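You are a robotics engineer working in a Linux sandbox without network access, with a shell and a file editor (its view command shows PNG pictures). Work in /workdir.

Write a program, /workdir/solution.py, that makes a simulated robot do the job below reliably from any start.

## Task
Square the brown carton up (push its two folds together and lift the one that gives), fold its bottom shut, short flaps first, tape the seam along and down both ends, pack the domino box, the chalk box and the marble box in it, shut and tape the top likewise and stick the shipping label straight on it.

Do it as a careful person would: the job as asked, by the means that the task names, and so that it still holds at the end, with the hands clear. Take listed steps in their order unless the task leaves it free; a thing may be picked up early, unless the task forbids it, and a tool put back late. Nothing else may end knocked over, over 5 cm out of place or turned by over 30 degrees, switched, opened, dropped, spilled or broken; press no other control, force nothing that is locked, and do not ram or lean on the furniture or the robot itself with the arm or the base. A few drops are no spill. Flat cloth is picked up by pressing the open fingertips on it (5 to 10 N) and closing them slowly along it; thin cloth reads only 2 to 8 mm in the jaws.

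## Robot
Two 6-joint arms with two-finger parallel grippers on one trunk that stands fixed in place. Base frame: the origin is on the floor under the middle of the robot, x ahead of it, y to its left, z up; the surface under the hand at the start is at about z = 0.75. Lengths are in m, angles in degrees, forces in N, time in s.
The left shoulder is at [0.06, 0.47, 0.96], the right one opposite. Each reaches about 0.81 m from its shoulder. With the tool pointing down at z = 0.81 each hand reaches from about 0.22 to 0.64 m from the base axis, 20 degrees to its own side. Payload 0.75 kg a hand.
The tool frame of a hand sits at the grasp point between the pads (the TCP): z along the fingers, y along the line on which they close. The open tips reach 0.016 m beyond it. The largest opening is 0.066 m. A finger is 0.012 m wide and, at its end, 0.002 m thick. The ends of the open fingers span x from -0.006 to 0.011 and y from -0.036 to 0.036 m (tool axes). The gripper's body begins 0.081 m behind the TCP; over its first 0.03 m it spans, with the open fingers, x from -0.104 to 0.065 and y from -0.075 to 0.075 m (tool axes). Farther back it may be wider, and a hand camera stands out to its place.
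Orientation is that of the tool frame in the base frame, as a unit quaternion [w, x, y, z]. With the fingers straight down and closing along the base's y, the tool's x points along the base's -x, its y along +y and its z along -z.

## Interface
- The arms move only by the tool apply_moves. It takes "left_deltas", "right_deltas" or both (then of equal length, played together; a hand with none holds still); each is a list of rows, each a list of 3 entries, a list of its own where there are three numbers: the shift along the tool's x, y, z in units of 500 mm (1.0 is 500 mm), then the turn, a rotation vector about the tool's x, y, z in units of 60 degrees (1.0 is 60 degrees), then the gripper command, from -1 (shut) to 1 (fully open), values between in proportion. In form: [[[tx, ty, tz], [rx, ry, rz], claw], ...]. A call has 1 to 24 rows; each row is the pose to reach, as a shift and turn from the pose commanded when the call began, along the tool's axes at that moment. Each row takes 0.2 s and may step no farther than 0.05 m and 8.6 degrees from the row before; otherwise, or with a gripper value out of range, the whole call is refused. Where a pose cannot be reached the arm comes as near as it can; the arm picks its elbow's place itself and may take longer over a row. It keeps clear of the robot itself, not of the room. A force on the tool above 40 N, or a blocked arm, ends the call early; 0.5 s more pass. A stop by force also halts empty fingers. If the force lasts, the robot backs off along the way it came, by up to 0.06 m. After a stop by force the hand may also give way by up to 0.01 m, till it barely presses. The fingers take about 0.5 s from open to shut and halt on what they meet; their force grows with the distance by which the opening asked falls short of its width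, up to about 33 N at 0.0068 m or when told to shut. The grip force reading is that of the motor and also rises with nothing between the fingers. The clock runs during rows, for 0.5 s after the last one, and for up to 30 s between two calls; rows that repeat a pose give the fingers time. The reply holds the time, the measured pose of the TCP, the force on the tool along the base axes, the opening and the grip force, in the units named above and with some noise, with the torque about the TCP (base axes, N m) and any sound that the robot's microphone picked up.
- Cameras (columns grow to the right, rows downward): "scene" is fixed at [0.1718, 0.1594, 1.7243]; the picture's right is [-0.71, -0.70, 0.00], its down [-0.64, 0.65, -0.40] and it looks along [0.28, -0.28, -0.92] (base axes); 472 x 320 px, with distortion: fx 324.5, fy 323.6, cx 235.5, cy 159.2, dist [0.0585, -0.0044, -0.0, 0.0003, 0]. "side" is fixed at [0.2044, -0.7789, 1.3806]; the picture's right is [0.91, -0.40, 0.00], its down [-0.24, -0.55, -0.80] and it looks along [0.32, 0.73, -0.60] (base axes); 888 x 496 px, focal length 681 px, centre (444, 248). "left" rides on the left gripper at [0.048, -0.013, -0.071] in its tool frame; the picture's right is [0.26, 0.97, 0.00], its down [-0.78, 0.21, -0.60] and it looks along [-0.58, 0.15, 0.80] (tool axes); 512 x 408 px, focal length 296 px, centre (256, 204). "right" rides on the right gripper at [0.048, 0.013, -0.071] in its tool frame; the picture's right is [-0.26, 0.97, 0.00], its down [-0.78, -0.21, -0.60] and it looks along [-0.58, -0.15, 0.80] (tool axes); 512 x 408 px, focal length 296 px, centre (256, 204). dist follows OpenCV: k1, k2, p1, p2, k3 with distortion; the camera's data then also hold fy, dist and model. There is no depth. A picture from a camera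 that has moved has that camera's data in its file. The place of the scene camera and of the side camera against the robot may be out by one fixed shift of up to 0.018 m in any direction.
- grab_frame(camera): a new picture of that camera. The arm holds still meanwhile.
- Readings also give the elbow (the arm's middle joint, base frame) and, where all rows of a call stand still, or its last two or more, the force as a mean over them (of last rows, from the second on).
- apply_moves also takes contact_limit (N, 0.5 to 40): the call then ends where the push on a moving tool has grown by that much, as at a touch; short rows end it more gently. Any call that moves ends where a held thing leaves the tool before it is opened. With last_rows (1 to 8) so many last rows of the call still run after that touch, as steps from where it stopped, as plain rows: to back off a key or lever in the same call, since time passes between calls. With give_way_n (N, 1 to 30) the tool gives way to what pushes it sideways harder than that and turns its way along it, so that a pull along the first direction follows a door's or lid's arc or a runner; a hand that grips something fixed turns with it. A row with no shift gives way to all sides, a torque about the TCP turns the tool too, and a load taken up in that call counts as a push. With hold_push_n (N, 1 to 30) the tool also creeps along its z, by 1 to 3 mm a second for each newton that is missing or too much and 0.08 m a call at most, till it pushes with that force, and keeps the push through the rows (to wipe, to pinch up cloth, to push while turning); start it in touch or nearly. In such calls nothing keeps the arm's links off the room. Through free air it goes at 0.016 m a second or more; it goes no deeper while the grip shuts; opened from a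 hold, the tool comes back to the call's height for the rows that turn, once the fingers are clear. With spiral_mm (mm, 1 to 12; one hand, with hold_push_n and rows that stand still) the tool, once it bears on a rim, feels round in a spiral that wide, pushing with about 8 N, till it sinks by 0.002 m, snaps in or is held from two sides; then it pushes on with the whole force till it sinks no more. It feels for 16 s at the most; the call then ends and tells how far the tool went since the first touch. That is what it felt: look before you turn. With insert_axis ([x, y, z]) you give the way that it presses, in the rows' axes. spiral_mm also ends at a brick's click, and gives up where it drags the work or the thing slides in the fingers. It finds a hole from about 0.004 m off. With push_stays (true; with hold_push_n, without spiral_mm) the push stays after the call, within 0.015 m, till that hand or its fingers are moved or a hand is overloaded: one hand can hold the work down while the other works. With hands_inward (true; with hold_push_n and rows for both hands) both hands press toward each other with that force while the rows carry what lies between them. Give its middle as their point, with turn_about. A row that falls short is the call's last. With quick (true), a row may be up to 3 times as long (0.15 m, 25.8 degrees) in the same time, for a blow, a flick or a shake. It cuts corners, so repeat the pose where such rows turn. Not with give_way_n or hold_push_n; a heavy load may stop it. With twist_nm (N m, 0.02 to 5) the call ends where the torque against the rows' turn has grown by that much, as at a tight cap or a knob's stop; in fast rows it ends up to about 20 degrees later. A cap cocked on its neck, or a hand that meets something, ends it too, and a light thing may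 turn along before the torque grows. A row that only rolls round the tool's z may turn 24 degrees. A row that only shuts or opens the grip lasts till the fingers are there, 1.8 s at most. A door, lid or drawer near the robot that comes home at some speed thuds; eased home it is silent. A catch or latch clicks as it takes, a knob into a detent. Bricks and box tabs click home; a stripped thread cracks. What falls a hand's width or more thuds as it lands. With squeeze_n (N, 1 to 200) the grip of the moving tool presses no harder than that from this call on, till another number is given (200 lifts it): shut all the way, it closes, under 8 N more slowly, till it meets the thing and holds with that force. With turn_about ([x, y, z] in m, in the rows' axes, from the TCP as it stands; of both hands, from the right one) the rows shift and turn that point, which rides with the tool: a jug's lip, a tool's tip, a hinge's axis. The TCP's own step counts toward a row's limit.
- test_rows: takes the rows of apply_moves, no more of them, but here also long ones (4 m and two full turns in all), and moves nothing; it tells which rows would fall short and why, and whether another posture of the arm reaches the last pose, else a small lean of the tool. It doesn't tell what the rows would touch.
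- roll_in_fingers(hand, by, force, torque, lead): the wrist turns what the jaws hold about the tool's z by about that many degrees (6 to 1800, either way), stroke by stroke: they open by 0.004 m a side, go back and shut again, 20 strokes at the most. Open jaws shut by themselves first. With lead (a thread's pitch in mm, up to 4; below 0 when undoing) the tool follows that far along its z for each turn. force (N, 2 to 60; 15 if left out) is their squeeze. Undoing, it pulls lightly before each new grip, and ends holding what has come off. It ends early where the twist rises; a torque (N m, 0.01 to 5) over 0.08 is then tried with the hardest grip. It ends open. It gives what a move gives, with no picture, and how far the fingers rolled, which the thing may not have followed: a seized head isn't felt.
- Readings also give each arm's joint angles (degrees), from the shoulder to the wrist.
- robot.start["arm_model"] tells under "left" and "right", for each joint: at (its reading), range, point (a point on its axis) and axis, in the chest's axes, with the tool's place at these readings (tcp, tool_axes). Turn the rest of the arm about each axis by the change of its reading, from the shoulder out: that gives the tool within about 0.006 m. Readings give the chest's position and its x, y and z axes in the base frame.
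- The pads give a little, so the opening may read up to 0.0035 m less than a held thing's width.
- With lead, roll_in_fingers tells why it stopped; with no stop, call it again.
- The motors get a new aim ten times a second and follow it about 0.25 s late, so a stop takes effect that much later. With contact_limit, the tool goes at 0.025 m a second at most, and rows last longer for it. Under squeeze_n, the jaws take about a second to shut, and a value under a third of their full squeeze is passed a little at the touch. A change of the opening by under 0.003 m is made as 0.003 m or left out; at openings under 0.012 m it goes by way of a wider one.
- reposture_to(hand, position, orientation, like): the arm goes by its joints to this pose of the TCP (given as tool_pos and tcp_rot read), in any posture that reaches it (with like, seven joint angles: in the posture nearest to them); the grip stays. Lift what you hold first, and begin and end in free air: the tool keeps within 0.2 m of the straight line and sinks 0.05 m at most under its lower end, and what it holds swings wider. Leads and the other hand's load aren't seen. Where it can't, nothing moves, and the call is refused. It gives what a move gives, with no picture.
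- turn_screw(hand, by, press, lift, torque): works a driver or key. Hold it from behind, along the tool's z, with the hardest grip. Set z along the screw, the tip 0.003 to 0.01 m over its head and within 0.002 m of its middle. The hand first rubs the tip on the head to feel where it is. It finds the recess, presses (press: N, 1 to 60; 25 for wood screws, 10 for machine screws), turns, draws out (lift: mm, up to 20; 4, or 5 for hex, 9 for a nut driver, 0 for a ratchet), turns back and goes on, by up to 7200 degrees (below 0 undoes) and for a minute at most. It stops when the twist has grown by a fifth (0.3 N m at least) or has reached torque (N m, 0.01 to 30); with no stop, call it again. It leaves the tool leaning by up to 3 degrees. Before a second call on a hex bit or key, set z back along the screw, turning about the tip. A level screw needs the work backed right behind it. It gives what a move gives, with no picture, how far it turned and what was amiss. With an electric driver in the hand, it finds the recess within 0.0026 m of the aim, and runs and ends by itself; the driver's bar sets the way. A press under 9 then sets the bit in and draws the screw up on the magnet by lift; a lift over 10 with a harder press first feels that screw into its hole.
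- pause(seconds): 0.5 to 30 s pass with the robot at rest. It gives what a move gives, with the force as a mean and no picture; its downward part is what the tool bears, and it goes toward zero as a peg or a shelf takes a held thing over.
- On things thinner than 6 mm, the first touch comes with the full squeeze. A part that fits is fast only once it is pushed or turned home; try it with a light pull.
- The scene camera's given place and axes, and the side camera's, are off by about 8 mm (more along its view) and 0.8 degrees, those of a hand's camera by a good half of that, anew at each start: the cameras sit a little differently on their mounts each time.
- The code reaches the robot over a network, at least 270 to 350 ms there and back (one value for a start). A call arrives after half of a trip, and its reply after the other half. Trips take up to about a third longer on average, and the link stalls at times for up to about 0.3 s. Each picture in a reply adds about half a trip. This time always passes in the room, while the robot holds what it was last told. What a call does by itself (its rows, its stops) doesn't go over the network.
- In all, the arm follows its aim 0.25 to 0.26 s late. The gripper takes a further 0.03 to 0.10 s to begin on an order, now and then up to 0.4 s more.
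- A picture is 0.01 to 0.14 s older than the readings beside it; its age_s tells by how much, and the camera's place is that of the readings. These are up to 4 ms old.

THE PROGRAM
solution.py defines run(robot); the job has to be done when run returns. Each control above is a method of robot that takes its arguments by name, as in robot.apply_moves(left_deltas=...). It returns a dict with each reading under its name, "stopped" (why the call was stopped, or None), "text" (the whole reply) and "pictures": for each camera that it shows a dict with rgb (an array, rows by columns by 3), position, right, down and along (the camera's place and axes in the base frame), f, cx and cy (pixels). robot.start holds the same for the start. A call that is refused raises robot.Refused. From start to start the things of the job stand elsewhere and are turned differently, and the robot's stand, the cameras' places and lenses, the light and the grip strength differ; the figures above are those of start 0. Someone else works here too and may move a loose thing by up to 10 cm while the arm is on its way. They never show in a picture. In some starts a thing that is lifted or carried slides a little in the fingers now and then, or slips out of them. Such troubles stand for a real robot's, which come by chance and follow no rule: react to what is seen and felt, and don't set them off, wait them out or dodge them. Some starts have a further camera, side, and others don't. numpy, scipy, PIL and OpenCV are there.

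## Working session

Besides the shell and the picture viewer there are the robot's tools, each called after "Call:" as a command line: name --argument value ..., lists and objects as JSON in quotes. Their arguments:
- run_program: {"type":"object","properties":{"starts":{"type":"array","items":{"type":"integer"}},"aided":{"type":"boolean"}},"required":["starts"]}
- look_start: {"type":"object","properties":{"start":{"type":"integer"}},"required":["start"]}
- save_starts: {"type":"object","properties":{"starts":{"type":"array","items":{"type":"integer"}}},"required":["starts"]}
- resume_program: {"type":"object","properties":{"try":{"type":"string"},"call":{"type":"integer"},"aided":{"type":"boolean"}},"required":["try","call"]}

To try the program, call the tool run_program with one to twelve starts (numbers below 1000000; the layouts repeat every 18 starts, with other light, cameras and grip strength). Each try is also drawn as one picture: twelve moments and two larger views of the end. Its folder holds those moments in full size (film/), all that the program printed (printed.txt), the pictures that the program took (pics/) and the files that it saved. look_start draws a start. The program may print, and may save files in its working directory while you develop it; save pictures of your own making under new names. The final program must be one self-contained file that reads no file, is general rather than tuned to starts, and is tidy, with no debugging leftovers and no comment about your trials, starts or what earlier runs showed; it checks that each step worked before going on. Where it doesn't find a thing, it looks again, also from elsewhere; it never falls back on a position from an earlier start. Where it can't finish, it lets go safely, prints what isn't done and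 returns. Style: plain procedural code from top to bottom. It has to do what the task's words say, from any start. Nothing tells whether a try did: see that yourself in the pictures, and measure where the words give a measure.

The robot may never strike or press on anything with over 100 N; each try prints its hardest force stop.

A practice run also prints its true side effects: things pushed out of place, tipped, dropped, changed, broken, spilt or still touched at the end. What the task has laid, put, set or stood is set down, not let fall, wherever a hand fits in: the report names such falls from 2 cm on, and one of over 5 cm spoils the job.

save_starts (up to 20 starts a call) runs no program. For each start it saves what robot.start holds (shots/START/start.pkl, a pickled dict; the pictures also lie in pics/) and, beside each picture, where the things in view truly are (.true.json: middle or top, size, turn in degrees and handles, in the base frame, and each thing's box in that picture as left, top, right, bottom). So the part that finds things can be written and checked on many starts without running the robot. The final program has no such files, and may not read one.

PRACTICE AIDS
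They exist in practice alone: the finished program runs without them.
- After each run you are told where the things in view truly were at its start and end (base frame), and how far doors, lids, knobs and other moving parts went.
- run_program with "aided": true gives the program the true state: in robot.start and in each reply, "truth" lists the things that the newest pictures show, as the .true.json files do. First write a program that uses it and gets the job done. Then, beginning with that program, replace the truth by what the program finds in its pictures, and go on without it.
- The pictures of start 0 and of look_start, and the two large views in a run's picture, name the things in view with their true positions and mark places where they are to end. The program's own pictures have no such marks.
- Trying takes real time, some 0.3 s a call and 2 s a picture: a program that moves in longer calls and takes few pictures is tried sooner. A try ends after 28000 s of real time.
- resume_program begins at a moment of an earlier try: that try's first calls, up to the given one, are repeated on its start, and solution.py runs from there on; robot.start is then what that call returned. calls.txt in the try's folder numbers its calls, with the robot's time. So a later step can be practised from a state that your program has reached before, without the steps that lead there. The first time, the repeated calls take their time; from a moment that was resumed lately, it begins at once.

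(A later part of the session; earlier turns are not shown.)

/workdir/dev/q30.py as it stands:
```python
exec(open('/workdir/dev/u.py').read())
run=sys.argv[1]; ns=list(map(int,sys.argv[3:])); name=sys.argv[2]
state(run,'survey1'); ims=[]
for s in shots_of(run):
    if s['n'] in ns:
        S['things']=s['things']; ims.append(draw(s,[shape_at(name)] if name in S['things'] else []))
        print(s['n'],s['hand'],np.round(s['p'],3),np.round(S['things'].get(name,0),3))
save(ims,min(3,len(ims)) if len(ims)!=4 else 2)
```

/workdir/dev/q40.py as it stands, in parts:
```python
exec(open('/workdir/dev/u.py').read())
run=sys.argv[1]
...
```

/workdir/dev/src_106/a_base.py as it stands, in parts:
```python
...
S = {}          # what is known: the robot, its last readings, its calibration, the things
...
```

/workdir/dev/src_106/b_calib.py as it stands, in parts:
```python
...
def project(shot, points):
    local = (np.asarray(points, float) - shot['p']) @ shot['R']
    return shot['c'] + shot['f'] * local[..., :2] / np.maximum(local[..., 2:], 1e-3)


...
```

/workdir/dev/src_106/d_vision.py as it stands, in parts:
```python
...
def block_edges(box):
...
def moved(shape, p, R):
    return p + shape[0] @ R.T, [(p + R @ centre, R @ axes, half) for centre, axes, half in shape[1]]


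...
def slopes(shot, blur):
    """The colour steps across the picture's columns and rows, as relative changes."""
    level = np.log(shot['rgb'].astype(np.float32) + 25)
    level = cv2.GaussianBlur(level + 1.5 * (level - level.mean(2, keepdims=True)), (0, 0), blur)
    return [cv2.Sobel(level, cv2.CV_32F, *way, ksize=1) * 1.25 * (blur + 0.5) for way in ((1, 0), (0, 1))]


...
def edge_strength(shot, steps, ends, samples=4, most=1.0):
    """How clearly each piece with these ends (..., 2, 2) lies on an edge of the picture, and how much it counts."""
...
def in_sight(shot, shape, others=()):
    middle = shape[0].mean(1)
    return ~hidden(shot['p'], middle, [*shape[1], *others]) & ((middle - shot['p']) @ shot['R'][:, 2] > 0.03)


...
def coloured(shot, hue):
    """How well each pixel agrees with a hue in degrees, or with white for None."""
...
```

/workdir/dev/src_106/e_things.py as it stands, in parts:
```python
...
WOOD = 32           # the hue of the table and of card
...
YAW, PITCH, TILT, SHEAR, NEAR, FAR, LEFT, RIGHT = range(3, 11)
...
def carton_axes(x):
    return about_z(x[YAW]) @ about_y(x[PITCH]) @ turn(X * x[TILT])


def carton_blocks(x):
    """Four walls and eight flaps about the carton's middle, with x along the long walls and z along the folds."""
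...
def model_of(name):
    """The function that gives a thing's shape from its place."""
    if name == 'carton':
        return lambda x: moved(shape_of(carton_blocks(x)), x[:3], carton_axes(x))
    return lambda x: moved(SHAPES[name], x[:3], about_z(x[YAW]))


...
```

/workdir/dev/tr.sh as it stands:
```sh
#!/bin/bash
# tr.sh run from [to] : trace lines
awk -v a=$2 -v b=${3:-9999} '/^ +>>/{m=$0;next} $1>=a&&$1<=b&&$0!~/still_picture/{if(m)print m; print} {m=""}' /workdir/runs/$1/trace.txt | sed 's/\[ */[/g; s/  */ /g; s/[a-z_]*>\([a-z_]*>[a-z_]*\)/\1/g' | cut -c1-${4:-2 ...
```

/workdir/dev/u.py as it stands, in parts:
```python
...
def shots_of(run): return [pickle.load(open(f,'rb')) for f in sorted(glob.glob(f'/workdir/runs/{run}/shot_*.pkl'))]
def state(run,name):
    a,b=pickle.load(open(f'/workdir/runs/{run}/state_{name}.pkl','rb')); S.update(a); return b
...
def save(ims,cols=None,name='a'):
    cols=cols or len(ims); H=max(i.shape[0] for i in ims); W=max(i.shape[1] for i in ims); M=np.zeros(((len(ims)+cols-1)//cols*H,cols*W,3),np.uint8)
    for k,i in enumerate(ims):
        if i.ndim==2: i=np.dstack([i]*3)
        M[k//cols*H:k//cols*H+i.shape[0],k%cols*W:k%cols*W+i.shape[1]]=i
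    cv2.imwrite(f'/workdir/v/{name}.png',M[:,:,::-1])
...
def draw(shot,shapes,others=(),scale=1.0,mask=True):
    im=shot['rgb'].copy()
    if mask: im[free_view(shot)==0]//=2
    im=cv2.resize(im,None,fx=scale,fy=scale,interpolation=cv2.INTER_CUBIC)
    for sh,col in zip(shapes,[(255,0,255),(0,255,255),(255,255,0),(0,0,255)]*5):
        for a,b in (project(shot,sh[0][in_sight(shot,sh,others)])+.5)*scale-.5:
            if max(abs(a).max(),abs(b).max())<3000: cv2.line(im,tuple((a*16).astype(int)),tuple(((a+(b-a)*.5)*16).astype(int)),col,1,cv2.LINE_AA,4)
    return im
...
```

View /workdir/runs/107_start82/film.png

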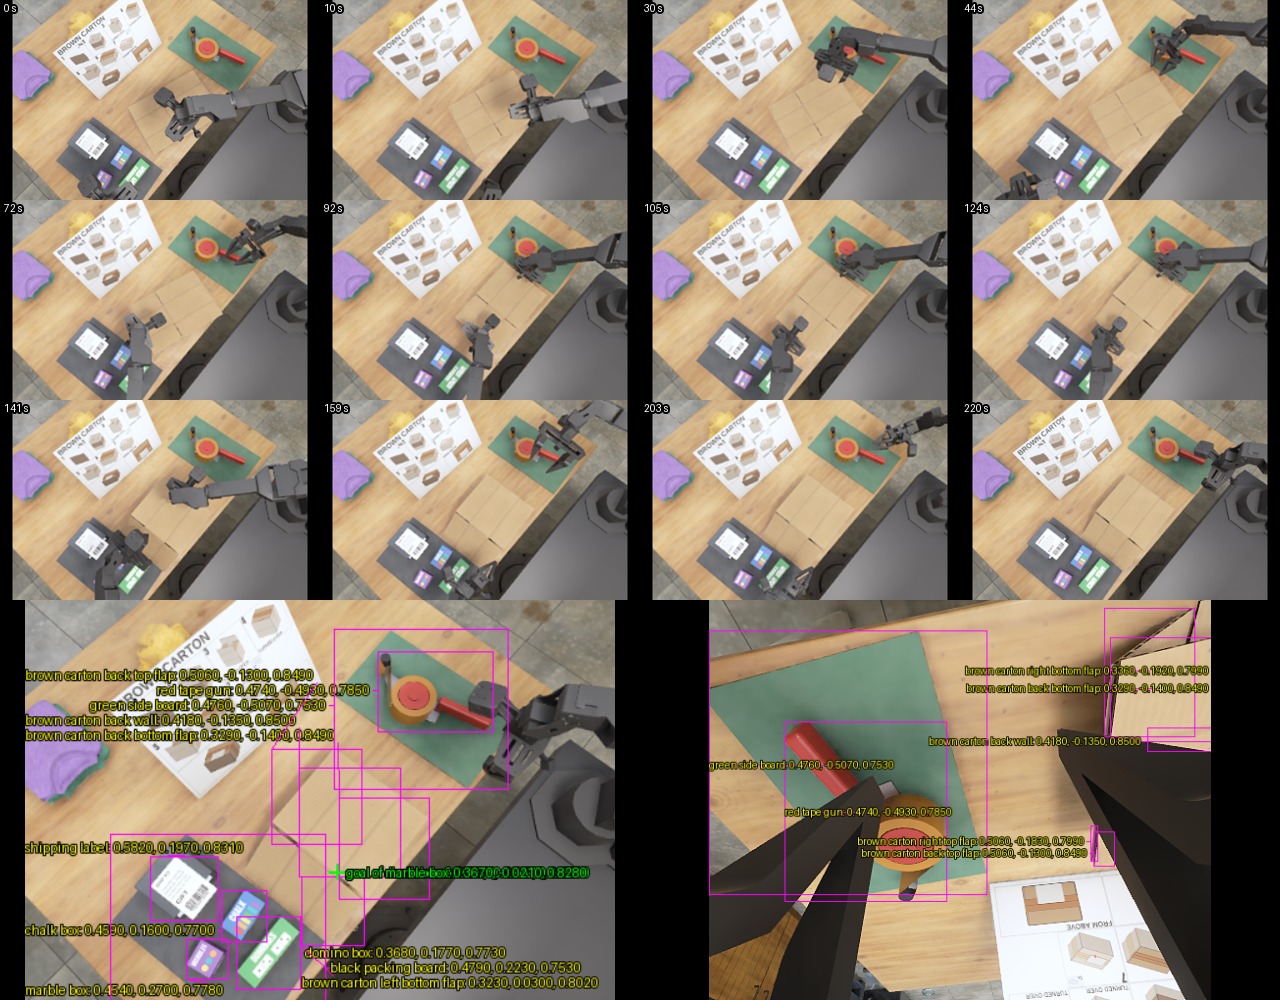

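```bash
cd /workdir && bash dev/tr.sh 107_start64 122 153 290; cat runs/107_start64/log.txt | cut -c1-250 | tail -4; echo; bash dev/tr.sh 107_start85 432 462 290;  cat runs/107_start85/log.txt | cut -c1-250 | tail -4
```

```text
122 t=269 close_bottom>gstand_on_flaps>gstand_carton>carry_carton>set_grip R [317 -150 911] e[2 1 3] F[0 -1 3] g3.2 | C[422 -153 828] y-88.8 up[0 0 90] th93 babo=-2
123 t=275 close_bottom>gstand_on_flaps>gstand_carton>carry_carton>carry R [374 -231 1021] e[-1 1 35] F[4 7 2] g2.3 | C[399 -163 907] y-21.6 up[0 -88 2] th90 
124 t=277 close_bottom>gstand_on_flaps>gstand_carton>carry_carton>carry R [375 -233 989] e[0 -1 2] F[0 0 6] g2.3 | C[401 -162 876] y-21.9 up[0 -90 0] th90 
125 t=278 close_bottom>gstand_on_flaps>gstand_carton>carry_carton>set_grip R [375 -233 987] e[0 -1 0] F[-1 -1 1] g30.4 | C[401 -162 876] y-21.9 up[0 -90 0] th90 
126 t=280 close_bottom>gstand_on_flaps>gstand_carton>carry_carton R [355 -223 1031] e[-1 1 -1] F[1 0 -4] g40.3 | C[401 -162 876] y-21.9 up[0 -90 0] th90 
127 t=285 close_bottom>gstand_on_flaps>gstand_carton>see_cartonlook>travel L [306 -15 1151] e[-1 1 0] F[-3 12 -7] g65.8 | C[401 -162 876] y-21.9 up[0 -90 0] th90 
130 t=289 close_bottom>gstand_on_flaps>gstand_carton>see_cartonlook>travel R [385 -239 1181] e[-3 1 0] F[0 0 -4] g66.1 | C[401 -162 876] y-21.8 up[0 -90 0] th90 
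133 t=297 close_bottom>gclose_end>gfold_short_flaps>approach>travel R [497 -188 1044] e[-2 -1 0] F[-8 -5 -2] g66.1 | C[401 -162 876] y-21.8 up[0 -90 0] th90 
134 t=299 close_bottom>gclose_end>gfold_short_flaps>approach>travel L [258 -88 1049] e[-1 1 1] F[1 -1 2] g35.7 | C[401 -162 876] y-21.9 up[0 -90 0] th90 
135 t=300 close_bottom>gclose_end>g>fold_short_flaps L [290 -100 1008] e[-1 2 0] F[-2 12 -2] g35.7 R [499 -188 1007] e[0 -1 2] F[11 7 2] g66.1 | C[401 -162 876] y-21.9 up[0 -90 0] th90 
136 t=306 close_bottom>gclose_end>gfold_short_flaps>sweep L [342 -121 962] e[5 -1 19] F[4 -13 6] g13.3 R [435 -162 956] e[-1 1 7] F[2 2 6] g65.8 | C[403 -163 876] y-22.5 up[0 -90 0] th90 lbo=91 rbo=70
137 t=308 close_bottom>gclose_end>gfold_short_flaps>sweep L [340 -120 955] e[3 0 13] F[6 -14 6] g13.3 R [435 -163 948] e[-1 0 -1] F[1 1 6] g65.8 | C[403 -164 876] y-22.6 up[0 -90 0] th90 lbo=99 rbo=76
138 t=309 close_bottom>gclose_end>gfold_short_flaps>shift L [339 -119 939] e[2 1 -3] F[3 -4 6] g13.3 | C[403 -164 876] y-22.6 up[0 -90 0] th90 lbo=100 rbo=101
139 t=311 close_bottom>gclose_end>g>fold_short_flaps R [415 -154 940] e[-1 -1 0] F[8 5 2] g65.8 | C[401 -164 876] y-22.5 up[0 -90 0] th90 lbo=99 rbo=104
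140 t=313 close_bottom>gclose_end>g>fold_short_flaps R [396 -151 921] e[-2 -1 -3] F[7 5 2] g65.8 | C[401 -164 876] y-22.8 up[0 -90 0] th90 lbo=101 rbo=105
141 t=315 close_bottom>gclose_end>gfold_short_flaps>shift L [270 -93 1033] e[-2 1 1] F[3 -12 2] g11.3 | C[399 -161 876] y-22.3 up[0 -90 0] th91 lbo=101 rbo=101
142 t=320 close_bottom>gclose_end>gfold_long_flaps>fold_long_flapapproach>travel L [350 -64 1064] e[-1 0 1] F[1 -1 2] g0.0 | C[400 -161 876] y-22.3 up[0 -90 0] th91 lbo=100 rbo=100
143 t=321 close_bottom>gclose_end>gfold_long_flaps>fold_long_flap>set_on L [351 -65 1033] e[1 -1 2] F[1 -1 2] g0.0 | C[400 -161 876] y-22.3 up[0 -90 0] th91 lbo=100 rbo=100
144 t=323 close_bottom>gclose_end>gfold_long_flaps>fold_long_flap>set_on L [351 -65 1025] e[0 0 2] F[2 -2 2] g0.0 | C[400 -161 876] y-22.3 up[0 -90 0] th91 lbo=100 rbo=100
145 t=324 close_bottom>gclose_end>gfold_long_flaps>fold_long_flap>set_on L [351 -64 1020] e[0 0 -3] F[3 -2 6] g0.0 | C[400 -161 876] y-22.3 up[0 -90 0] th91 lbo=99 rbo=100
146 t=328 close_bottom>gclose_end>gfold_long_flaps>fold_long_flap>sweep L [333 -110 1005] e[2 2 0] F[-3 6 7] g0.0 | C[400 -163 876] y-21.8 up[0 -90 0] th90 fbo=37 lbo=99 rbo=100
147 t=329 close_bottom>gclose_end>g>fold_long_flaps R [397 -158 949] e[0 0 1] F[0 0 -4] g66.1 | C[399 -164 876] y-21.8 up[0 -90 0] th90 fbo=38 lbo=86 rbo=86
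148 t=331 close_bottom>gclose_end>g>fold_long_flaps R [409 -170 998] e[0 -1 0] F[0 1 -4] g66.1 | C[399 -164 876] y-21.8 up[0 -90 0] th90 fbo=38 lbo=86 rbo=86
149 t=332 close_bottom>gclose_end>g>fold_long_flaps R [429 -196 1058] e[-2 0 -1] F[-8 -4 -4] g66.1 | C[399 -164 876] y-21.8 up[0 -90 0] th90 fbo=39 lbo=86 rbo=86
150 t=336 close_bottom>gclose_end>gfold_long_flaps>sweep L [321 -139 969] e[1 0 16] F[-4 7 16] g0.0 | C[398 -166 876] y-22.4 up[0 -90 0] th90 bat=5 fbo=70 ft=-2 lbo=88 rbo=88
151 t=338 let_go>lift_off L [320 -139 1014] e[-1 0 0] F[-1 2 -4] g0.0 | C[394 -174 876] y-20.1 up[0 -90 0] th90 fbo=35 lbo=85 rbo=85
152 t=344 park>travel L [279 368 1008] e[1 -1 2] F[5 -2 3] g0.0 | C[394 -174 876] y-20.1 up[0 -90 0] th90 fbo=35 lbo=85 rbo=85
153 t=347 park>travel R [279 -367 1005] e[1 1 -1] F[4 2 2] g66.1 | C[394 -174 876] y-20.1 up[0 -90 0] th90 fbo=35 lbo=85 rbo=85
113 square_up [ 423 -154  831] [92  0 90 92  0  0  0  0] C[ 421 -153  829] y-88.8 up[ 0  0 90] th93 
132 stand_carton [ 403 -164  883] [-22   0   0  90   0   1   0   1] C[ 401 -162  876] y-21.8 up[  0 -90   0] th90 
132 stand_on_flaps [ 403 -164  883] [-22   0   0  90   0   1   0   1] C[ 401 -162  876] y-21.8 up[  0 -90   0] th90 
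141 fold_short_flaps [ 403 -164  883] [-22   0   0  90  90  90   0   1] C[ 399 -161  876] y-22.3 up[  0 -90   0] th91 lbo=101 rbo=101

432 t=936 close_top>gstand_carton>see_cartonlook>travel L [383 6 1087] e[-1 0 0] F[6 -10 3] g66.0 | C[403 -160 802] y-22.1 up[0 90 0] th89 bat=-49 fbo=90 ft=-30 lbo=90 rbo=90
435 t=939 close_top>gstand_carton>see_cartonlook>travel R [322 -305 1076] e[-1 0 -1] F[-2 0 -3] g66.0 | C[403 -160 802] y-22.2 up[0 90 0] th89 bat=-49 fbo=90 ft=-30
438 t=946 close_top>gclose_end>gfold_short_flaps>approach>travel R [495 -181 969] e[-1 0 0] F[-8 -5 -2] g66.0 | C[403 -160 802] y-22.2 up[0 90 0] th89 babo=90 bat=-49 fbo=90 ft=-30 lbo=90
439 t=948 close_top>gclose_end>gfold_short_flaps>approach>travel L [252 -85 974] e[-2 0 1] F[0 0 3] g35.8 | C[403 -160 802] y-22.1 up[0 90 0] th89 babo=90 bat=-49 ft=-30 lbo=90 rbo=90
440 t=950 close_top>gclose_end>g>fold_short_flaps L [286 -97 933] e[-1 1 0] F[-2 9 1] g35.8 R [496 -179 932] e[0 2 3] F[2 1 2] g66.0 | C[403 -160 802] y-22.1 up[0 90 0] th89 babo=90 bat=-49 ft=-30 lbo=90 rbo=90
441 t=955 close_top>gclose_end>gfold_short_flaps>sweep L [336 -117 874] e[4 -1 7] F[2 -4 6] g13.2 R [431 -157 882] e[-1 0 8] F[-5 -2 3] g66.0 | C[403 -161 802] y-22.6 up[0 90 0] th89 babo=90 bat=-49 ft=-30 lbo=90 lt=93 rbo=90 rt=94
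442 t=957 close_top>gclose_end>gfold_short_flaps>sweep L [334 -115 867] e[2 1 0] F[4 -5 5] g13.2 R [432 -158 874] e[0 0 0] F[0 1 6] g65.5 | C[403 -161 802] y-22.6 up[0 90 0] th89 babo=90 bat=-49 ft=-30 lbo=90 lt=101 rbo=90 rt=104
443 t=958 close_top>gclose_end>g>fold_short_flaps R [414 -148 866] e[2 -1 0] F[8 4 1] g66.0 | C[402 -161 802] y-22.6 up[0 90 0] th89 babo=90 bat=-49 fbo=90 ft=-30 lt=104 rbo=90 rt=106
444 t=960 close_top>gclose_end>g>fold_short_flaps R [393 -145 846] e[-1 -1 -2] F[6 4 0] g65.8 | C[402 -161 802] y-22.6 up[0 90 0] th89 babo=90 bat=-49 fbo=90 ft=-30 lbo=90 lt=104 rbo=90 rt=107
445 t=962 close_top>gclose_end>gfold_short_flaps>shift L [266 -90 958] e[-1 0 0] F[2 -11 -1] g11.0 | C[402 -161 802] y-22.5 up[0 90 0] th89 babo=90 bat=-49 fbo=90 ft=-30 lbo=90 lt=103 rbo=90 rt=102
446 t=964 close_top>gclose_end>gfold_long_flaps>fold_long_flapapproach>travel L [204 -176 974] e[2 1 1] F[2 -11 -1] g0.0 | C[402 -161 802] y-22.5 up[0 90 0] th89 babo=90 bat=-49 fbo=90 ft=-30 lbo=90 lt=103 rbo=90 rt=102
447 t=966 close_top>gclose_end>gfold_long_flaps>fold_long_flapapproach>travel>reposture | C[402 -161 802] y-22.5 up[0 90 0] th89 babo=90 bat=-49 fbo=90 ft=-30 lbo=90 lt=103 rbo=90 rt=102
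448 t=969 close_top>gclose_end>gfold_long_flaps>fold_long_flapapproach>travel L [321 -135 916] e[0 -1 1] F[1 -2 3] g0.0 | C[402 -161 802] y-22.5 up[0 90 0] th89 babo=90 bat=-49 fbo=90 ft=-30 lbo=90 lt=103 rbo=90 rt=102
449 t=970 close_top>gclose_end>gfold_long_flaps>fold_long_flap>set_on L [320 -133 883] e[0 2 -1] F[-3 6 4] g0.0 | C[402 -161 802] y-22.5 up[0 90 0] th89 babo=90 bat=-53 fbo=90 ft=-30 lbo=90 lt=103 rbo=90 rt=102
450 t=971 close_top>gclose_end>gfold_long_flaps>fold_long_flap>set_on L [322 -135 880] e[1 0 4] F[-3 5 5] g0.0 | C[402 -161 802] y-22.5 up[0 90 0] th89 babo=90 bat=-56 fbo=90 ft=-30 lbo=90 lt=103 rbo=90 rt=102
451 t=973 close_top>gclose_end>gfold_long_flaps>fold_long_flap>set_on L [321 -134 872] e[0 0 -4] F[-2 3 9] g0.0 | C[402 -161 802] y-22.5 up[0 90 0] th89 babo=90 bat=-65 fbo=90 ft=-30 lbo=90 lt=102 rbo=90 rt=102
452 t=976 close_top>gclose_end>gfold_long_flaps>fold_long_flap>sweep L [326 -106 917] e[-3 0 -13] F[3 -5 -3] g0.0 | C[402 -161 802] y-22.5 up[0 90 0] th89 babo=90 bat=-57 fbo=90 ft=-30 lbo=90 lt=102 rbo=90 rt=101
453 t=978 close_top>gclose_end>g>fold_long_flaps R [390 -151 875] e[-3 2 1] F[1 3 -2] g65.8 | C[402 -161 802] y-22.5 up[0 90 0] th89 babo=90 bat=-56 fbo=90 ft=-30 lt=83 rbo=90 rt=79
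454 t=980 close_top>gclose_end>g>fold_long_flaps R [405 -165 923] e[-1 -1 -1] F[-1 -1 -5] g66.0 | C[402 -161 802] y-22.5 up[0 90 0] th89 babo=90 bat=-56 fbo=90 ft=-30 lt=61 rbo=90 rt=61
455 t=981 close_top>gclose_end>g>fold_long_flaps R [426 -191 982] e[-1 -1 -1] F[0 0 -4] g66.0 | C[402 -161 802] y-22.5 up[0 90 0] th89 babo=90 bat=-56 fbo=90 ft=-30 lt=61 rbo=90 rt=61
456 t=984 close_top>gclose_end>gfold_long_flaps>sweep L [320 -134 874] e[-1 0 -5] F[-2 5 8] g0.0 | C[402 -161 802] y-22.5 up[0 90 0] th89 babo=90 bat=-61 fbo=90 ft=-30 lbo=90 lt=61 rbo=90 rt=90
457 t=988 close_top>gclose_end>gfold_long_flaps>pressapproach>travel R [472 -151 922] e[0 -1 1] F[-9 -8 -2] g0.0 | C[402 -161 802] y-22.5 up[0 90 0] th89 babo=90 bat=-61 fbo=90 ft=-30 lt=61 rbo=90 rt=90
458 t=989 close_top>gclose_end>gfold_long_flaps>press>set_on R [472 -149 888] e[1 1 4] F[2 1 3] g0.0 | C[402 -161 802] y-22.5 up[0 90 0] th89 bat=-61 fbo=90 ft=-30 lbo=90 lt=74 rbo=90 rt=90
459 t=990 close_top>gclose_end>gfold_long_flaps>press>set_on R [472 -148 881] e[0 2 4] F[3 2 5] g0.0 | C[402 -161 802] y-22.5 up[0 90 0] th89 babo=90 bat=-61 ft=-30 lbo=90 lt=81 rbo=90 rt=90
460 t=992 close_top>gclose_end>gfold_long_flaps>press>set_on R [468 -151 863] e[-4 -2 -13] F[3 2 6] g0.0 | C[402 -161 802] y-22.5 up[0 90 0] th89 babo=90 bat=-61 ft=-30 lbo=90 lt=102 rbo=90 rt=90
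461 t=994 let_go>lift_off L [320 -134 939] e[-1 0 1] F[2 -4 -4] g0.0 | C[402 -161 802] y-22.5 up[0 90 0] th89 babo=90 bat=-49 fbo=90 ft=-30 lbo=90 lt=103 rt=61
462 t=995 park>travel L [352 -80 958] e[1 0 1] F[4 -7 -3] g0.0 | C[402 -161 802] y-22.5 up[0 90 0] th89 babo=90 bat=-49 fbo=90 ft=-30 lbo=90 lt=103 rt=61
417 still_there carton
419 pack [ 414 -293  812] [ 11   0   0  89   2   2 -30 -31] C[ 417 -295  802] y10.1 up[ 0 90  0] th89 babo=90 bat=-49 fbo=90 ft=-30 rbo=90
437 stand_carton [ 399 -159  809] [-21   0   0  90  -2   0  88 -31] C[ 403 -160  802] y-22.2 up[ 0 90  0] th89 bat=-49 fbo=90 ft=-30
445 fold_short_flaps [ 399 -159  809] [-21   0   0  90  90  90  88 -31] C[ 402 -161  802] y-22.5 up[ 0 90  0] th89 babo=90 bat=-49 fbo=90 ft=-30 lbo=90 lt=103 rbo=90 rt=102
```

View /workdir/runs/107_start85/film.png

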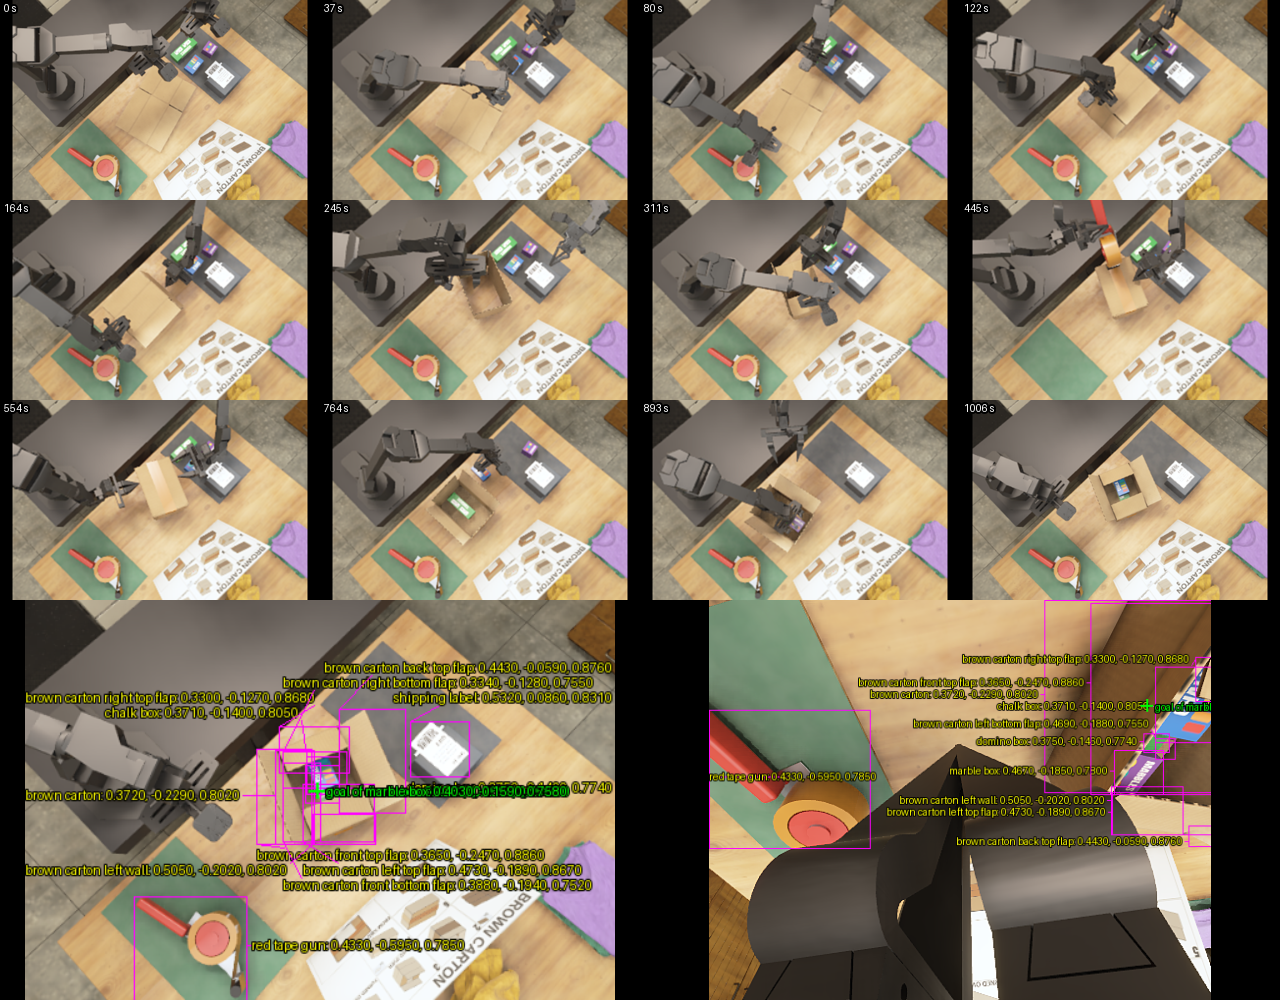

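```bash
cd /workdir && for r in runs/10[1-7]_start*; do python - "$r" <<'E'
import sys,re
r=sys.argv[1]
try: L=[l for l in open(r+'/trace.txt') if l[0].isdigit()]
except: sys.exit()
for i,l in enumerate(L):
    if re.search(r'fold_long_flaps>sweep L',l):
        f=lambda l:' '.join(re.findall(r'th\d+|(?:fbo|babo|lbo|rbo)=-?\d+' if 'close_bottom' in l else r'th\d+|(?:ft|bat|lt|rt)=-?\d+',l))
        print(r[5:],'|',f(L[i-4]),'|',f(L[i-1]),'|',f(l),re.findall(r'e\[.*?\] F\[.*?\]',l)[0])
E
done; python dev/q30.py 107_start85 carton 434 437; ls runs/107_start85/shot_4[0-3]*
```

```text
101_start44 | th87 babo=42 lbo=98 rbo=105 | th87 babo=40 lbo=83 rbo=88 | th88 babo=88 lbo=89 rbo=90 e[ 1  1 -5] F[-1  1  6]
101_start44 | th88 bat=41 ft=-31 lt=100 rt=98 | th88 bat=42 ft=-31 lt=83 rt=88 | th88 bat=87 ft=-31 lt=89 rt=90 e[ 0  1 -4] F[-2  7  8]
101_start45 | th88 babo=41 lbo=102 rbo=100 | th89 babo=43 lbo=85 rbo=88 | th89 babo=87 lbo=89 rbo=90 e[ 1  1 -3] F[-2  7 10]
101_start45 | th89 bat=45 ft=-32 lt=102 rt=104 | th89 bat=46 ft=-32 lt=86 rt=88 | th89 bat=90 ft=-32 lt=90 rt=90 e[ 2  1 -1] F[-4 10 13]
101_start46 | th91 fbo=40 lbo=104 rbo=104 | th92 fbo=41 lbo=84 rbo=88 | th92 fbo=87 lbo=89 rbo=90 e[ 0  1 -2] F[-2  6  8]
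101_start47 | th89 babo=41 lbo=101 rbo=101 | th90 babo=42 lbo=86 rbo=87 | th90 babo=87 lbo=89 rbo=90 e[ 0  0 -5] F[-3  7  9]
101_start47 | th89 bat=43 ft=-32 lt=100 rt=101 | th89 bat=44 ft=-32 lt=86 rt=87 | th89 bat=88 ft=-32 lt=90 rt=90 e[ 0  1 -4] F[-4  8 10]
101_start53 | th88 babo=39 lbo=101 rbo=101 | th89 babo=40 lbo=84 rbo=87 | th89 babo=87 lbo=89 rbo=90 e[ 1  1 -5] F[-1  6  7]
101_start54 | th87 babo=38 lbo=99 rbo=109 | th87 babo=37 lbo=82 rbo=92 | th88 babo=87 lbo=89 rbo=90 e[ 2  1 -3] F[-1  5  9]
101_start54 | th88 bat=41 ft=-31 lt=102 rt=103 | th88 bat=42 ft=-31 lt=84 rt=88 | th88 bat=86 ft=-31 lt=89 rt=90 e[ 1  1 -3] F[-3  7 10]
101_start55 | th90 fbo=41 lbo=101 rbo=103 | th90 fbo=42 lbo=86 rbo=86 | th90 fbo=86 lbo=89 rbo=90 e[ 1  0 -2] F[-2  6  9]
101_start55 | th90 bat=-31 ft=43 lt=104 rt=101 | th90 bat=-31 ft=45 lt=86 rt=87 | th90 bat=-31 ft=88 lt=90 rt=90 e[ 2  2 -1] F[-4 10 11]
101_start56 | th88 babo=41 lbo=101 rbo=102 | th89 babo=42 lbo=85 rbo=88 | th89 babo=87 lbo=89 rbo=90 e[ 1  1 -4] F[-1  3  7]
101_start56 | th89 bat=40 ft=-32 lt=102 rt=101 | th89 bat=41 ft=-32 lt=85 rt=87 | th89 bat=87 ft=-32 lt=89 rt=90 e[ 0  1 -3] F[-3  6 11]
101_start57 | th89 babo=44 lbo=104 rbo=102 | th89 babo=45 lbo=85 rbo=88 | th89 babo=89 lbo=90 rbo=90 e[-1  1 -3] F[-4  8 11]
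101_start57 | th89 bat=42 ft=-32 lt=101 rt=102 | th89 bat=43 ft=-32 lt=85 rt=88 | th89 bat=88 ft=-32 lt=90 rt=90 e[ 1  2 -4] F[-4  9 11]
101_start59 | th89 babo=41 lbo=104 rbo=104 | th89 babo=42 lbo=86 rbo=87 | th90 babo=87 lbo=90 rbo=90 e[ 1  1 -4] F[-3  7  9]
101_start59 | th90 bat=42 ft=-31 lt=101 rt=100 | th90 bat=42 ft=-31 lt=86 rt=87 | th90 bat=87 ft=-31 lt=90 rt=90 e[-1  0 -4] F[-5  9 11]
101_start60 | th90 fbo=42 lbo=101 rbo=102 | th91 fbo=43 lbo=85 rbo=87 | th91 fbo=87 lbo=89 rbo=90 e[ 0  0 -4] F[-3  7  9]
101_start60 | th91 bat=-31 ft=42 lt=99 rt=99 | th91 bat=-31 ft=43 lt=85 rt=87 | th91 bat=-31 ft=87 lt=89 rt=90 e[ 1  1 -4] F[-2  7  9]
103_start46 | th92 bat=-32 ft=41 lt=101 rt=102 | th92 bat=-32 ft=42 lt=84 rt=88 | th92 bat=-32 ft=87 lt=89 rt=90 e[ 1  1 -4] F[-2  3  6]
107_start62 | th90 fbo=40 lbo=101 rbo=103 | th90 fbo=41 lbo=86 rbo=86 | th90 fbo=86 lbo=89 rbo=89 e[ 0  1 -6] F[-1  1  6]
107_start62 | th90 bat=-32 ft=30 lt=100 rt=100 | th90 bat=-32 ft=31 lt=84 rt=85 | th90 bat=-32 ft=84 lt=89 rt=89 e[-5  0 -5] F[-4  5  8]
107_start63 | th91 fbo=42 lbo=102 rbo=102 | th91 fbo=43 lbo=85 rbo=88 | th92 fbo=87 lbo=89 rbo=90 e[ 0  0 -3] F[-2  6  7]
107_start63 | th91 bat=-32 ft=45 lt=103 rt=104 | th91 bat=-32 ft=46 lt=85 rt=88 | th91 bat=-32 ft=88 lt=90 rt=90 e[ 2  2 -2] F[-4 10 11]
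107_start64 | th90 fbo=37 lbo=99 rbo=100 | th90 fbo=39 lbo=86 rbo=86 | th90 fbo=70 lbo=88 rbo=88 e[ 1  0 16] F[-4  7 16]
107_start65 | th88 babo=42 lbo=100 rbo=102 | th89 babo=43 lbo=85 rbo=88 | th88 babo=87 lbo=89 rbo=90 e[ 0  1 -5] F[-3  7  9]
107_start65 | th88 bat=42 ft=-32 lt=102 rt=101 | th88 bat=43 ft=-32 lt=84 rt=88 | th88 bat=86 ft=-32 lt=89 rt=90 e[ 1  1 -4] F[-2  5  9]
107_start77 | th88 babo=39 lbo=105 rbo=105 | th89 babo=41 lbo=85 rbo=87 | th89 babo=87 lbo=89 rbo=90 e[-1  1 -4] F[-4  8  9]
107_start77 | th89 bat=40 ft=-33 lt=101 rt=101 | th89 bat=41 ft=-33 lt=85 rt=88 | th89 bat=87 ft=-33 lt=89 rt=90 e[ 0  1 -4] F[-4  8 10]
107_start85 | th88 babo=41 lbo=101 rbo=102 | th89 babo=44 lbo=85 rbo=87 | th89 babo=89 lbo=90 rbo=90 e[-1  0 -3] F[-4  6  9]
107_start85 | th89 bat=-57 ft=-30 lt=102 rt=101 | th89 bat=-56 ft=-30 lt=61 rt=61 | th89 bat=-61 ft=-30 lt=61 rt=90 e[-1  0 -5] F[-2  5  8]
434 left [0.392 0.052 1.156] [  0.395  -0.16    0.807 -22.      0.      0.     89.308   2.168   2.007 -30.297 -31.087  90.     90.     90.     90.   ]
437 right [ 0.286 -0.344  1.157] [  0.395  -0.16    0.807 -22.      0.      0.     89.308   2.168   2.007 -30.297 -31.087  90.     90.     90.     90.   ]
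runs/107_start85/shot_401.pkl
runs/107_start85/shot_411.pkl
runs/107_start85/shot_414.pkl
runs/107_start85/shot_417.pkl
runs/107_start85/shot_419.pkl
runs/107_start85/shot_422.pkl
runs/107_start85/shot_424.pkl
runs/107_start85/shot_434.pkl
runs/107_start85/shot_437.pkl
```

```bash
cd /workdir && cat src/h_turn.py src/l_label.py
```

```text
# ---------------------------------------------------------------- turning the carton

WORK_YAW = -22      # the heading of the seam at the work spot
PIVOT = np.array([0.055, 0, -0.035])        # where the hands squeeze the carton to tumble it, in its axes


def upright(closed):
    """The place of the carton at the work spot, with an open end up and the other one open or closed."""
    height = HIGH + (0.002 if closed else FLAP)
    return np.r_[work_spot() + Z * height, WORK_YAW, 0, 0, 90, np.zeros(4), np.full(4, 90 * closed)]


def carton_points(x):
    """Points on the carton's edges, in its own axes."""
    return shape_of(carton_blocks(x))[0][:, 0]


def carrying(x, goal, axes, lift):
    """The carton's middle and axes on a low way to the goal, where it has the given axes."""
    points, spin = carton_points(x), turn_of(axes @ carton_axes(x).T)
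    parts = np.linspace(0, 1, int(max(norm(spin) / 6.5, norm(goal[:2] - x[:2]) / (0.008 + lift / 3))) + 2)[1:]
    way = []
    for part, up in [(0, 0.3), (0, 0.65), *((f, 1) for f in (0, *parts)), (1, 0.65), (1, 0.35), (1, 0.15), (1, -0.03)]:
        R = turn(spin * part) @ carton_axes(x)
        way.append((np.r_[x[:2] + part * (goal[:2] - x[:2]), S['table'] + up * lift - (points @ R[2]).min()], R))
    return way


def carry_carton(goal, lift):
    """Pinch a flap of the carton's working end and stand the carton at the goal. False if it was lost on the way."""
    def pinch(k, side, sense):
        centre, R, _ = carton_blocks(S['things']['carton'])[4 + k - NEAR]
        return centre + R[:, 2] * (FLAP / 2 - 0.018), axes_zy(R[:, 1] * sind(side) - R[:, 2] * cosd(side), R[:, 0] * sense)

    def poses_of(option, every=4):
        x, (p, R) = S['things']['carton'], pinch(*option[1:4])
        at, axes = x[:3] + carton_axes(x) @ p, carton_axes(x) @ R
        axes = axes_zy(axes[:, 2] - Z * option[4], axes[:, 1])
        way = carrying(x, goal, about_z(goal[YAW] + option[0]), lift)
        held = [(c + K @ p, K @ R, -1.0) for c, K in way[::-every][::-1]]
        return [backed((at, axes), 0.06), (at, axes, claw(0.04)), *held, backed(held[-1], 0.05)]

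    def options():
        x, found = S['things']['carton'], []
        points, blocks = carton_points(x), carton_blocks(x)
        for half in (0, 180):
            way = carrying(x, goal, about_z(goal[YAW] + half), lift)
            crowded = 6 * ramp(min(clearance((c + points @ K.T, 0), room('carton', 'table')) for c, K in way), 0.03, -0.01) ** 2
            for k, side, sense, dip in product(range(NEAR if lift else LEFT, RIGHT + 1), (0, 25, -25), (1, -1), (0, 0.14)):
                p, R = pinch(k, side, sense)
                free = clearance((p + gripper_points(0.04) @ R.T, 0), blocks[:4 + k - NEAR] + blocks[5 + k - NEAR:])
                if free > 0.008 and (carton_axes(x) @ p)[2] > 0.04 and x[k] < 50:
                    found.append((crowded + len(way) / 20 + dip, (half, k, side, sense, dip)))
        return found

    poses = poses_of(reach_for('carton', 'right', options, poses_of), 1)
    move(right=poses[0])
    move(right=poses[1], step=0.015, hold=1)
    set_grip('right', -1, hold=4, squeeze_n=200)
    held = 0.001 < gap('right') < 0.008 and carry('right', poses[2:-1])
    set_grip('right', claw(0.03))
    move(right=backed(aim('right'), 0.05))
    return held


def stands_at(goal):
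    x = S['things']['carton']
    return abs(x[PITCH]) + abs(x[TILT]) < 1 and norm(x[:2] - goal[:2]) < 0.015 and abs(x[YAW] - goal[YAW]) < 7


def stand_carton(goal, lift=0.035):
    """Stand the carton at the goal with its working end up. Without a lift it slides there."""
    for _ in range(4):
        if stands_at(goal):
            return
        before = S['things']['carton']
        held = carry_carton(goal, lift)
        S['things']['carton'] = np.r_[goal[:SHEAR], before[SHEAR:]]
        see_carton(flaps=(NEAR, FAR, LEFT, RIGHT), shear=True, guesses=[] if held else [before])
    check(stands_at(goal), 'the carton does not stand where it is to be worked on')


def stand_on_flaps():
    """Stand the squared carton at the work spot with the end up that faced the robot: its bottom."""
    x = S['things']['carton']
    S['things']['carton'] = np.r_[x[:3], x[YAW] - 180, 0, 90, 180 - x[SHEAR], np.zeros(8)]
    stand_carton(upright(False))


def tumbling(x, part, lift):
    """The place of the carton that stood upside down at x, while it tumbles on to its far end."""
    place = np.r_[x[:3], x[YAW] * (1 - part), 90 * part - 180, x[TILT:]]
    pivot = (1 - part) * (x[:3] + carton_axes(x) @ PIVOT) + part * (work_spot() + [0.075, 0.03, 0])
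    place[:2] = (pivot - carton_axes(place) @ PIVOT)[:2]
    place[2] = S['table'] + lift - (carton_points(x) @ carton_axes(place)[2]).min()
    return place


def squeezing(x, out=0.0, force=9.0):
    """Both hands on the long walls of the carton at x: the open left one turns with it, the shut right one is its pivot."""
    w, pivot = heading(x[YAW] + 90), x[:3] + carton_axes(x) @ PIVOT
    axes = dict(left=carton_axes(x) @ axes_zx(-Y, Z), right=axes_zx(w * cosd(8) - Z * sind(8), -Z))
    return {hand: (*placed(pivot - SIDE[hand] * w * (WIDE + CARD + out), axes[hand], (0.002, 0, TIP + 0.001)),
                   -SIDE[hand], SIDE[hand] * w * force) for hand in HANDS}


def tumble():
    """Squeeze the carton between the hands and lay it on its far end."""
    def beside(part, up):
        return {hand: shifted(target, Z * up) for hand, target in squeezing(tumbling(x, part, 0), 0.03).items()}

    x = S['things']['carton']
    for hand in HANDS:
        approach(hand, [hand], lambda hand: [beside(0, 0.05)[hand]] + [squeezing(tumbling(x, f, 0.02))[hand] for f in (0, 0.3, 0.6, 1)])
    move(**squeezing(x, 0.02, 0))
    move(**squeezing(x, 0, 0), step=0.006)
    move(**squeezing(x), step=0.0006, hold=1)
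    follow(**{hand: between(aim(hand), squeezing(tumbling(x, 0, 0.02))[hand], 4) for hand in HANDS})
    sweep(lambda part: squeezing(tumbling(x, part, 0.02)), 0, 1, 0.055)
    S['things']['carton'] = tumbling(x, 1, 0)
    move(**squeezing(tumbling(x, 1, -0.002)), step=0.005, hold=1)
    move(**squeezing(tumbling(x, 1, -0.002), 0.003, 0), step=0.001)
    move(**beside(1, 0))
    move(**beside(1, 0.06))


def turn_over(goal):
    """Turn the carton with its shut bottom over and stand it at the goal."""
    x = S['things']['carton']
    S['things']['carton'] = np.r_[x[:3], x[YAW], -180, 0, 180 - x[SHEAR], np.zeros(4), np.full(4, 90)]
    for _ in range(3):
        before = S['things']['carton']
        tumble()
        see_carton(guesses=[before])
        if S['things']['carton'][PITCH] > -135:
            return stand_carton(goal)
    raise Failed('the carton does not turn over')


# ---------------------------------------------------------------- the label

HELD = 0.014        # how much of the label's end is between the fingers
LABEL_LEFT = 0.031      # how far to the left of the seam the label's middle goes


def on_label(point, way, pitch, sense, grip=-1.0):
    """The left hand with one finger over the other and its tips at a point. It points along a way and down by `pitch`."""
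    return (*placed(point, axes_zy(way * cosd(pitch) - Z * sind(pitch), Z * sense), (0.002, 0, TIP)), grip)


def peeling(option):
    """The left hand's poses on to the label's free end, and away with it."""
    x, (pitch, sense, swing) = S['things']['label'], option
    way = heading(x[YAW])
    end = x[:3] + Z * LABEL[2] - way * (LABEL[0] - HELD)
    return [on_label(end + way * on + Z * up, heading(x[YAW] + swing), pitch, sense, claw(width)) for on, up, width in (
        (-0.035, 0.04, 0.035), (-0.027, 0.002, 0.035), (0, -0.003, 0.035), (-0.02, 0.035, 0), (-0.03, 0.08, 0), (-0.02, 0.12, 0))]


def laying(up, sense, slid=(0, 0, 0), back=0.0, grip=-1.0):
    """The left hand's pose with the label's held end this high over the carton and its free end at its place."""
    middle, t, w = seam()
    near = np.sqrt((2 * LABEL[0] - HELD) ** 2 - min(up, 0.045) ** 2) - LABEL[0] + back + slid[0]
    point = middle + t * near + w * (LABEL_LEFT - slid[1]) + Z * (HIGH + 0.002 + up)
    return on_label(point, about_z(-slid[2]) @ -t, np.interp(up, (0.012, 0.045), (26, 12)), sense, grip)


def dabbing(near):
    """Poses of the right hand with its open tips on the label."""
    w = seam()[2]
    return [(*pressing(near, LABEL_LEFT, axes_zy(leaning(lean, 0), w * sense), 0.05)[:3], -Z * 7)
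            for lean in (-12, 0, -24) for sense in (1, -1)]


def see_label(shot, tip, yaw, droop):
    """How far the label that reaches from a point toward a heading has slid along and across, and swung. None if it is not there."""
    def model(x):
        way, side = heading(yaw + x[2]), heading(yaw + x[2] + 90)
        spine = np.cumsum([0 * Z] + [(way * cosd(a) - Z * sind(a)) * LABEL[0] / 4 for a in np.linspace(x[3], x[4], 8)], 0)
        spine = tip + unit(spine[1]) * (x[0] - HELD) + side * x[1] + spine
        return line_edges(*(spine + side * LABEL[1]), *(spine - side * LABEL[1])[::-1], spine[0] + side * LABEL[1]), []

    shot = dict(shot, free=free_view(dict(shot, masks=shot['masks'][:2])))
    fits = [refine([shot], model, (0, across, swung, 13 * droop, 35 * droop), (0.001, 0.001, 0.7, droop, 2 * droop), blurs=(4, 2.5, 1.6, 1))
            for across, swung in product((0, -0.012, 0.012), (0, -12, 12, -25, 25))]
    x, strength, _ = max(fits, key=lambda fit: fit[2])
    rim = model(x)[0].mean(1)
    white = sample(coloured(shot, None), project(shot, 0.8 * rim + 0.2 * rim.mean(0))).mean()
    return x[:3] if strength > 1.5 and white > 0.4 else None


def take_label():
    """Peel the label off its feeder and hold it over the carton. Gives which finger is uppermost and how the label sits."""
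    def hovering(sense):
        return [laying(up, sense) for up in (0.1, 0.045, 0.012)]

    def options():
        costs = {sense: rate('left', hovering(sense), room('carton'))[0] for sense in (1, -1)}
        return [(abs(pitch - 22) / 20 + costs[sense] + abs(swing) / 15, (pitch, sense, swing))
                for pitch, sense, swing in product((22, 30, 38, 45, 52), costs, (0, 10, -10))]

    option = reach_for('label', 'left', options, peeling)
    poses = peeling(option)
    move(left=poses[1], hold=1)
    move(left=poses[2], step=0.008, hold=1)
    set_grip('left', -1, hold=4, squeeze_n=200)
    for target, step in zip(poses[3:], (0.005, 0.008, 0.02)):
        move(left=target, step=step)
    for tries in range(3):
        S['left']['load'] = outline([-0.038, -0.04, 0], [0.038, 0.04, 0.115])
        approach('left', [option[1]], hovering)
        S['left']['load'] = np.array([Z * TIP])
        middle, t, w = seam()
        shot = look('right', middle + Z * 0.12 + w * LABEL_LEFT + np.outer((-0.06, 0, 0.06), t), 0.3, 45, -w)
        if tries == 2 or still_there('carton', ['right']):
            p, R = pose('left')
            return option[1], see_label(shot, p + R @ (0.002, 0, TIP), yaw_of(R[:, 2]), 1)


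def lay_label(sense, slid):
    """Lay the label's free end on the carton, pin it there, let go of the other end and press it all down."""
    for up in (0.07, 0.045, 0.03, 0.02):
        move(left=laying(up, sense, slid), step=0.005, hold=1)
    press('right', dabbing(-0.04))
    move(left=laying(0.02, sense, slid, 0, claw(0.014)), hold=3)
    move(left=laying(0.018, sense, slid, 0.03, claw(0.014)), step=0.004, hold=1)
    move(left=laying(0.06, sense, slid, 0.06, claw(0.014)))
    empty('left')
    park('left')
    for near in (-0.015, 0.015, 0.04):
        target = pressing(near, LABEL_LEFT, aim('right')[1], 0.05)
        move(right=shifted(aim('right'), Z * 0.025), step=0.01)
        move(right=shifted(target, Z * 0.025))
        set_on('right', (*target[:3], -Z * 7))
    lift_off('right')


def stick_label():
    for _ in range(4):
        sense, slid = take_label()
        if slid is not None:
            break
        empty('left')
        find('label')
    check(slid is not None, 'the label does not come off its feeder')
    lay_label(sense, slid)
    see_carton()
    middle, t, w = seam()
    place = middle + Z * (HIGH + 0.002) + w * LABEL_LEFT
    shot = look('right', place + np.outer((-0.06, 0, 0.06), t), 0.26, 10)
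    slid = see_label(shot, place + t * (LABEL[0] - HELD), yaw_of(-t), 0)
    check(slid is not None and abs(slid[2]) < 6, 'the label does not lie straight on the carton')
```

```bash
cd /workdir && cat > dev/q41.py <<'E'
exec(open('/workdir/dev/u.py').read())
state('107_start85','stand_carton3'); x=S['things']['carton'].copy(); print(x)
shots=[s for s in shots_of('107_start85') if s['n'] in (434,437)]
x[LEFT]=-30; k=LEFT
steps=[slopes(shot,1.6) for shot in shots]; angles=np.arange(-72,112,3); out=[]
for angle in angles:
    blocks = moved((np.zeros(3), carton_blocks(np.r_[x[:k], angle, x[k + 1:]])), x[:3], carton_axes(x))[1]
    shape = block_edges(blocks[k - NEAR + 4]), blocks
    found = [edge_strength(shot, step, project(shot, shape[0][in_sight(shot, shape)])) for shot, step in zip(shots, steps)]
    out.append((int(angle),[round((a-0.6*b).sum()) for a,b in found]))
print(out)
y=x.copy(); y[LEFT]=-49
save([draw(s,[model_of('carton')(y)],scale=1.5) for s in shots]+[cv2.resize((coloured(s,WOOD)*255).astype(np.uint8),None,fx=1.5,fy=1.5) for s in shots],2)
E
python dev/q41.py; grep -n "bat=" runs/107_start85/trace.txt | awk '{for(i=1;i<=NF;i++) if($i ~ /^bat=/ && $i!=p){print $1,$3,$i; p=$i}}' | cut -c1-150 | head -30
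```

```text
[  0.3992  -0.1588   0.8086 -21.4357   0.       0.      90.1226  -1.6884  -0.2461  88.322  -31.1947  90.      90.      90.      90.    ]
[(-72, [17, 23]), (-69, [20, 24]), (-66, [21, 25]), (-63, [21, 27]), (-60, [23, 30]), (-57, [27, 33]), (-54, [37, 34]), (-51, [38, 36]), (-48, [17, 36]), (-45, [5, 36]), (-42, [4, 42]), (-39, [2, 42]), (-36, [-2, 41]), (-33, [-1, 40]), (-30, [2, 41]), (-27, [5, 41]), (-24, [29, 41]), (-21, [45, 39]), (-18, [35, 36]), (-15, [35, 31]), (-12, [40, 26]), (-9, [46, 24]), (-6, [41, 23]), (-3, [28, 23]), (0, [26, 24]), (3, [27, 24]), (6, [35, 25]), (9, [34, 24]), (12, [34, 22]), (15, [32, 20]), (18, [33, 15]), (21, [42, 13]), (24, [46, 9]), (27, [45, 6]), (30, [49, 7]), (33, [56, 6]), (36, [58, 7]), (39, [49, 16]), (42, [38, 18]), (45, [32, 47]), (48, [32, 28]), (51, [35, 10]), (54, [36, 8]), (57, [36, 13]), (60, [35, 18]), (63, [34, 18]), (66, [34, 17]), (69, [35, 20]), (72, [42, 23]), (75, [48, 24]), (78, [51, 29]), (81, [50, 39]), (84, [47, 48]), (87, [46, 59]), (90, [45, 59]), (93, [46, 49]), (96, [44, 41]), (99, [39, 35]), (102, [35, 32]), (105, [41, 34]), (108, [45, 38]), (111, [37, 43])]
104:136 g>close_bottom>g>close_end>g>fold_long_flaps>sweep bat=3
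121:153 g>close_bottom>g>close_end>g>fold_long_flaps>fold_long_flap>sweep bat=-3
124:156 g>close_bottom>g>close_end>g>fold_long_flaps>hold_seam>press>set_on bat=-2
130:163 g>close_bottom>g>close_end>tape_seam>g>take_gun>reach_for>travel bat=2
135:169 g>close_bottom>g>close_end>tape_seam>g>take_gun>set_grip bat=3
136:170 g>close_bottom>g>close_end>tape_seam>g>take_gun>carry bat=2
140:174 g>close_bottom>g>close_end>tape_seam>g>take_gun>reposture bat=3
185:214 g>close_bottom>g>close_end>tape_seam>lay_tape>cut_tape bat=2
243:282 g>fill>flare_flaps>sweep bat=-58
244:283 g>fill>flare_flaps>sweep bat=-27
307:360 g>fill>g>pack>stow>pick_box bat=-62
308:361 g>fill>g>pack>stow>pick_box bat=-88
309:362 g>fill>g>pack>stow>pick_box>set_grip bat=-90
310:363 g>fill>g>pack>stow>pick_box>carry bat=-49
382:449 g>close_top>g>close_end>g>fold_long_flaps>fold_long_flap>set_on bat=-53
383:450 g>close_top>g>close_end>g>fold_long_flaps>fold_long_flap>set_on bat=-56
384:451 g>close_top>g>close_end>g>fold_long_flaps>fold_long_flap>set_on bat=-65
385:452 g>close_top>g>close_end>g>fold_long_flaps>fold_long_flap>sweep bat=-57
386:453 g>close_top>g>close_end>g>fold_long_flaps bat=-56
389:456 g>close_top>g>close_end>g>fold_long_flaps>sweep bat=-61
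394:461 let_go>lift_off bat=-49
396:463 let_go>park>travel>reposture bat=-99
397:464 let_go>park>travel bat=-52
```

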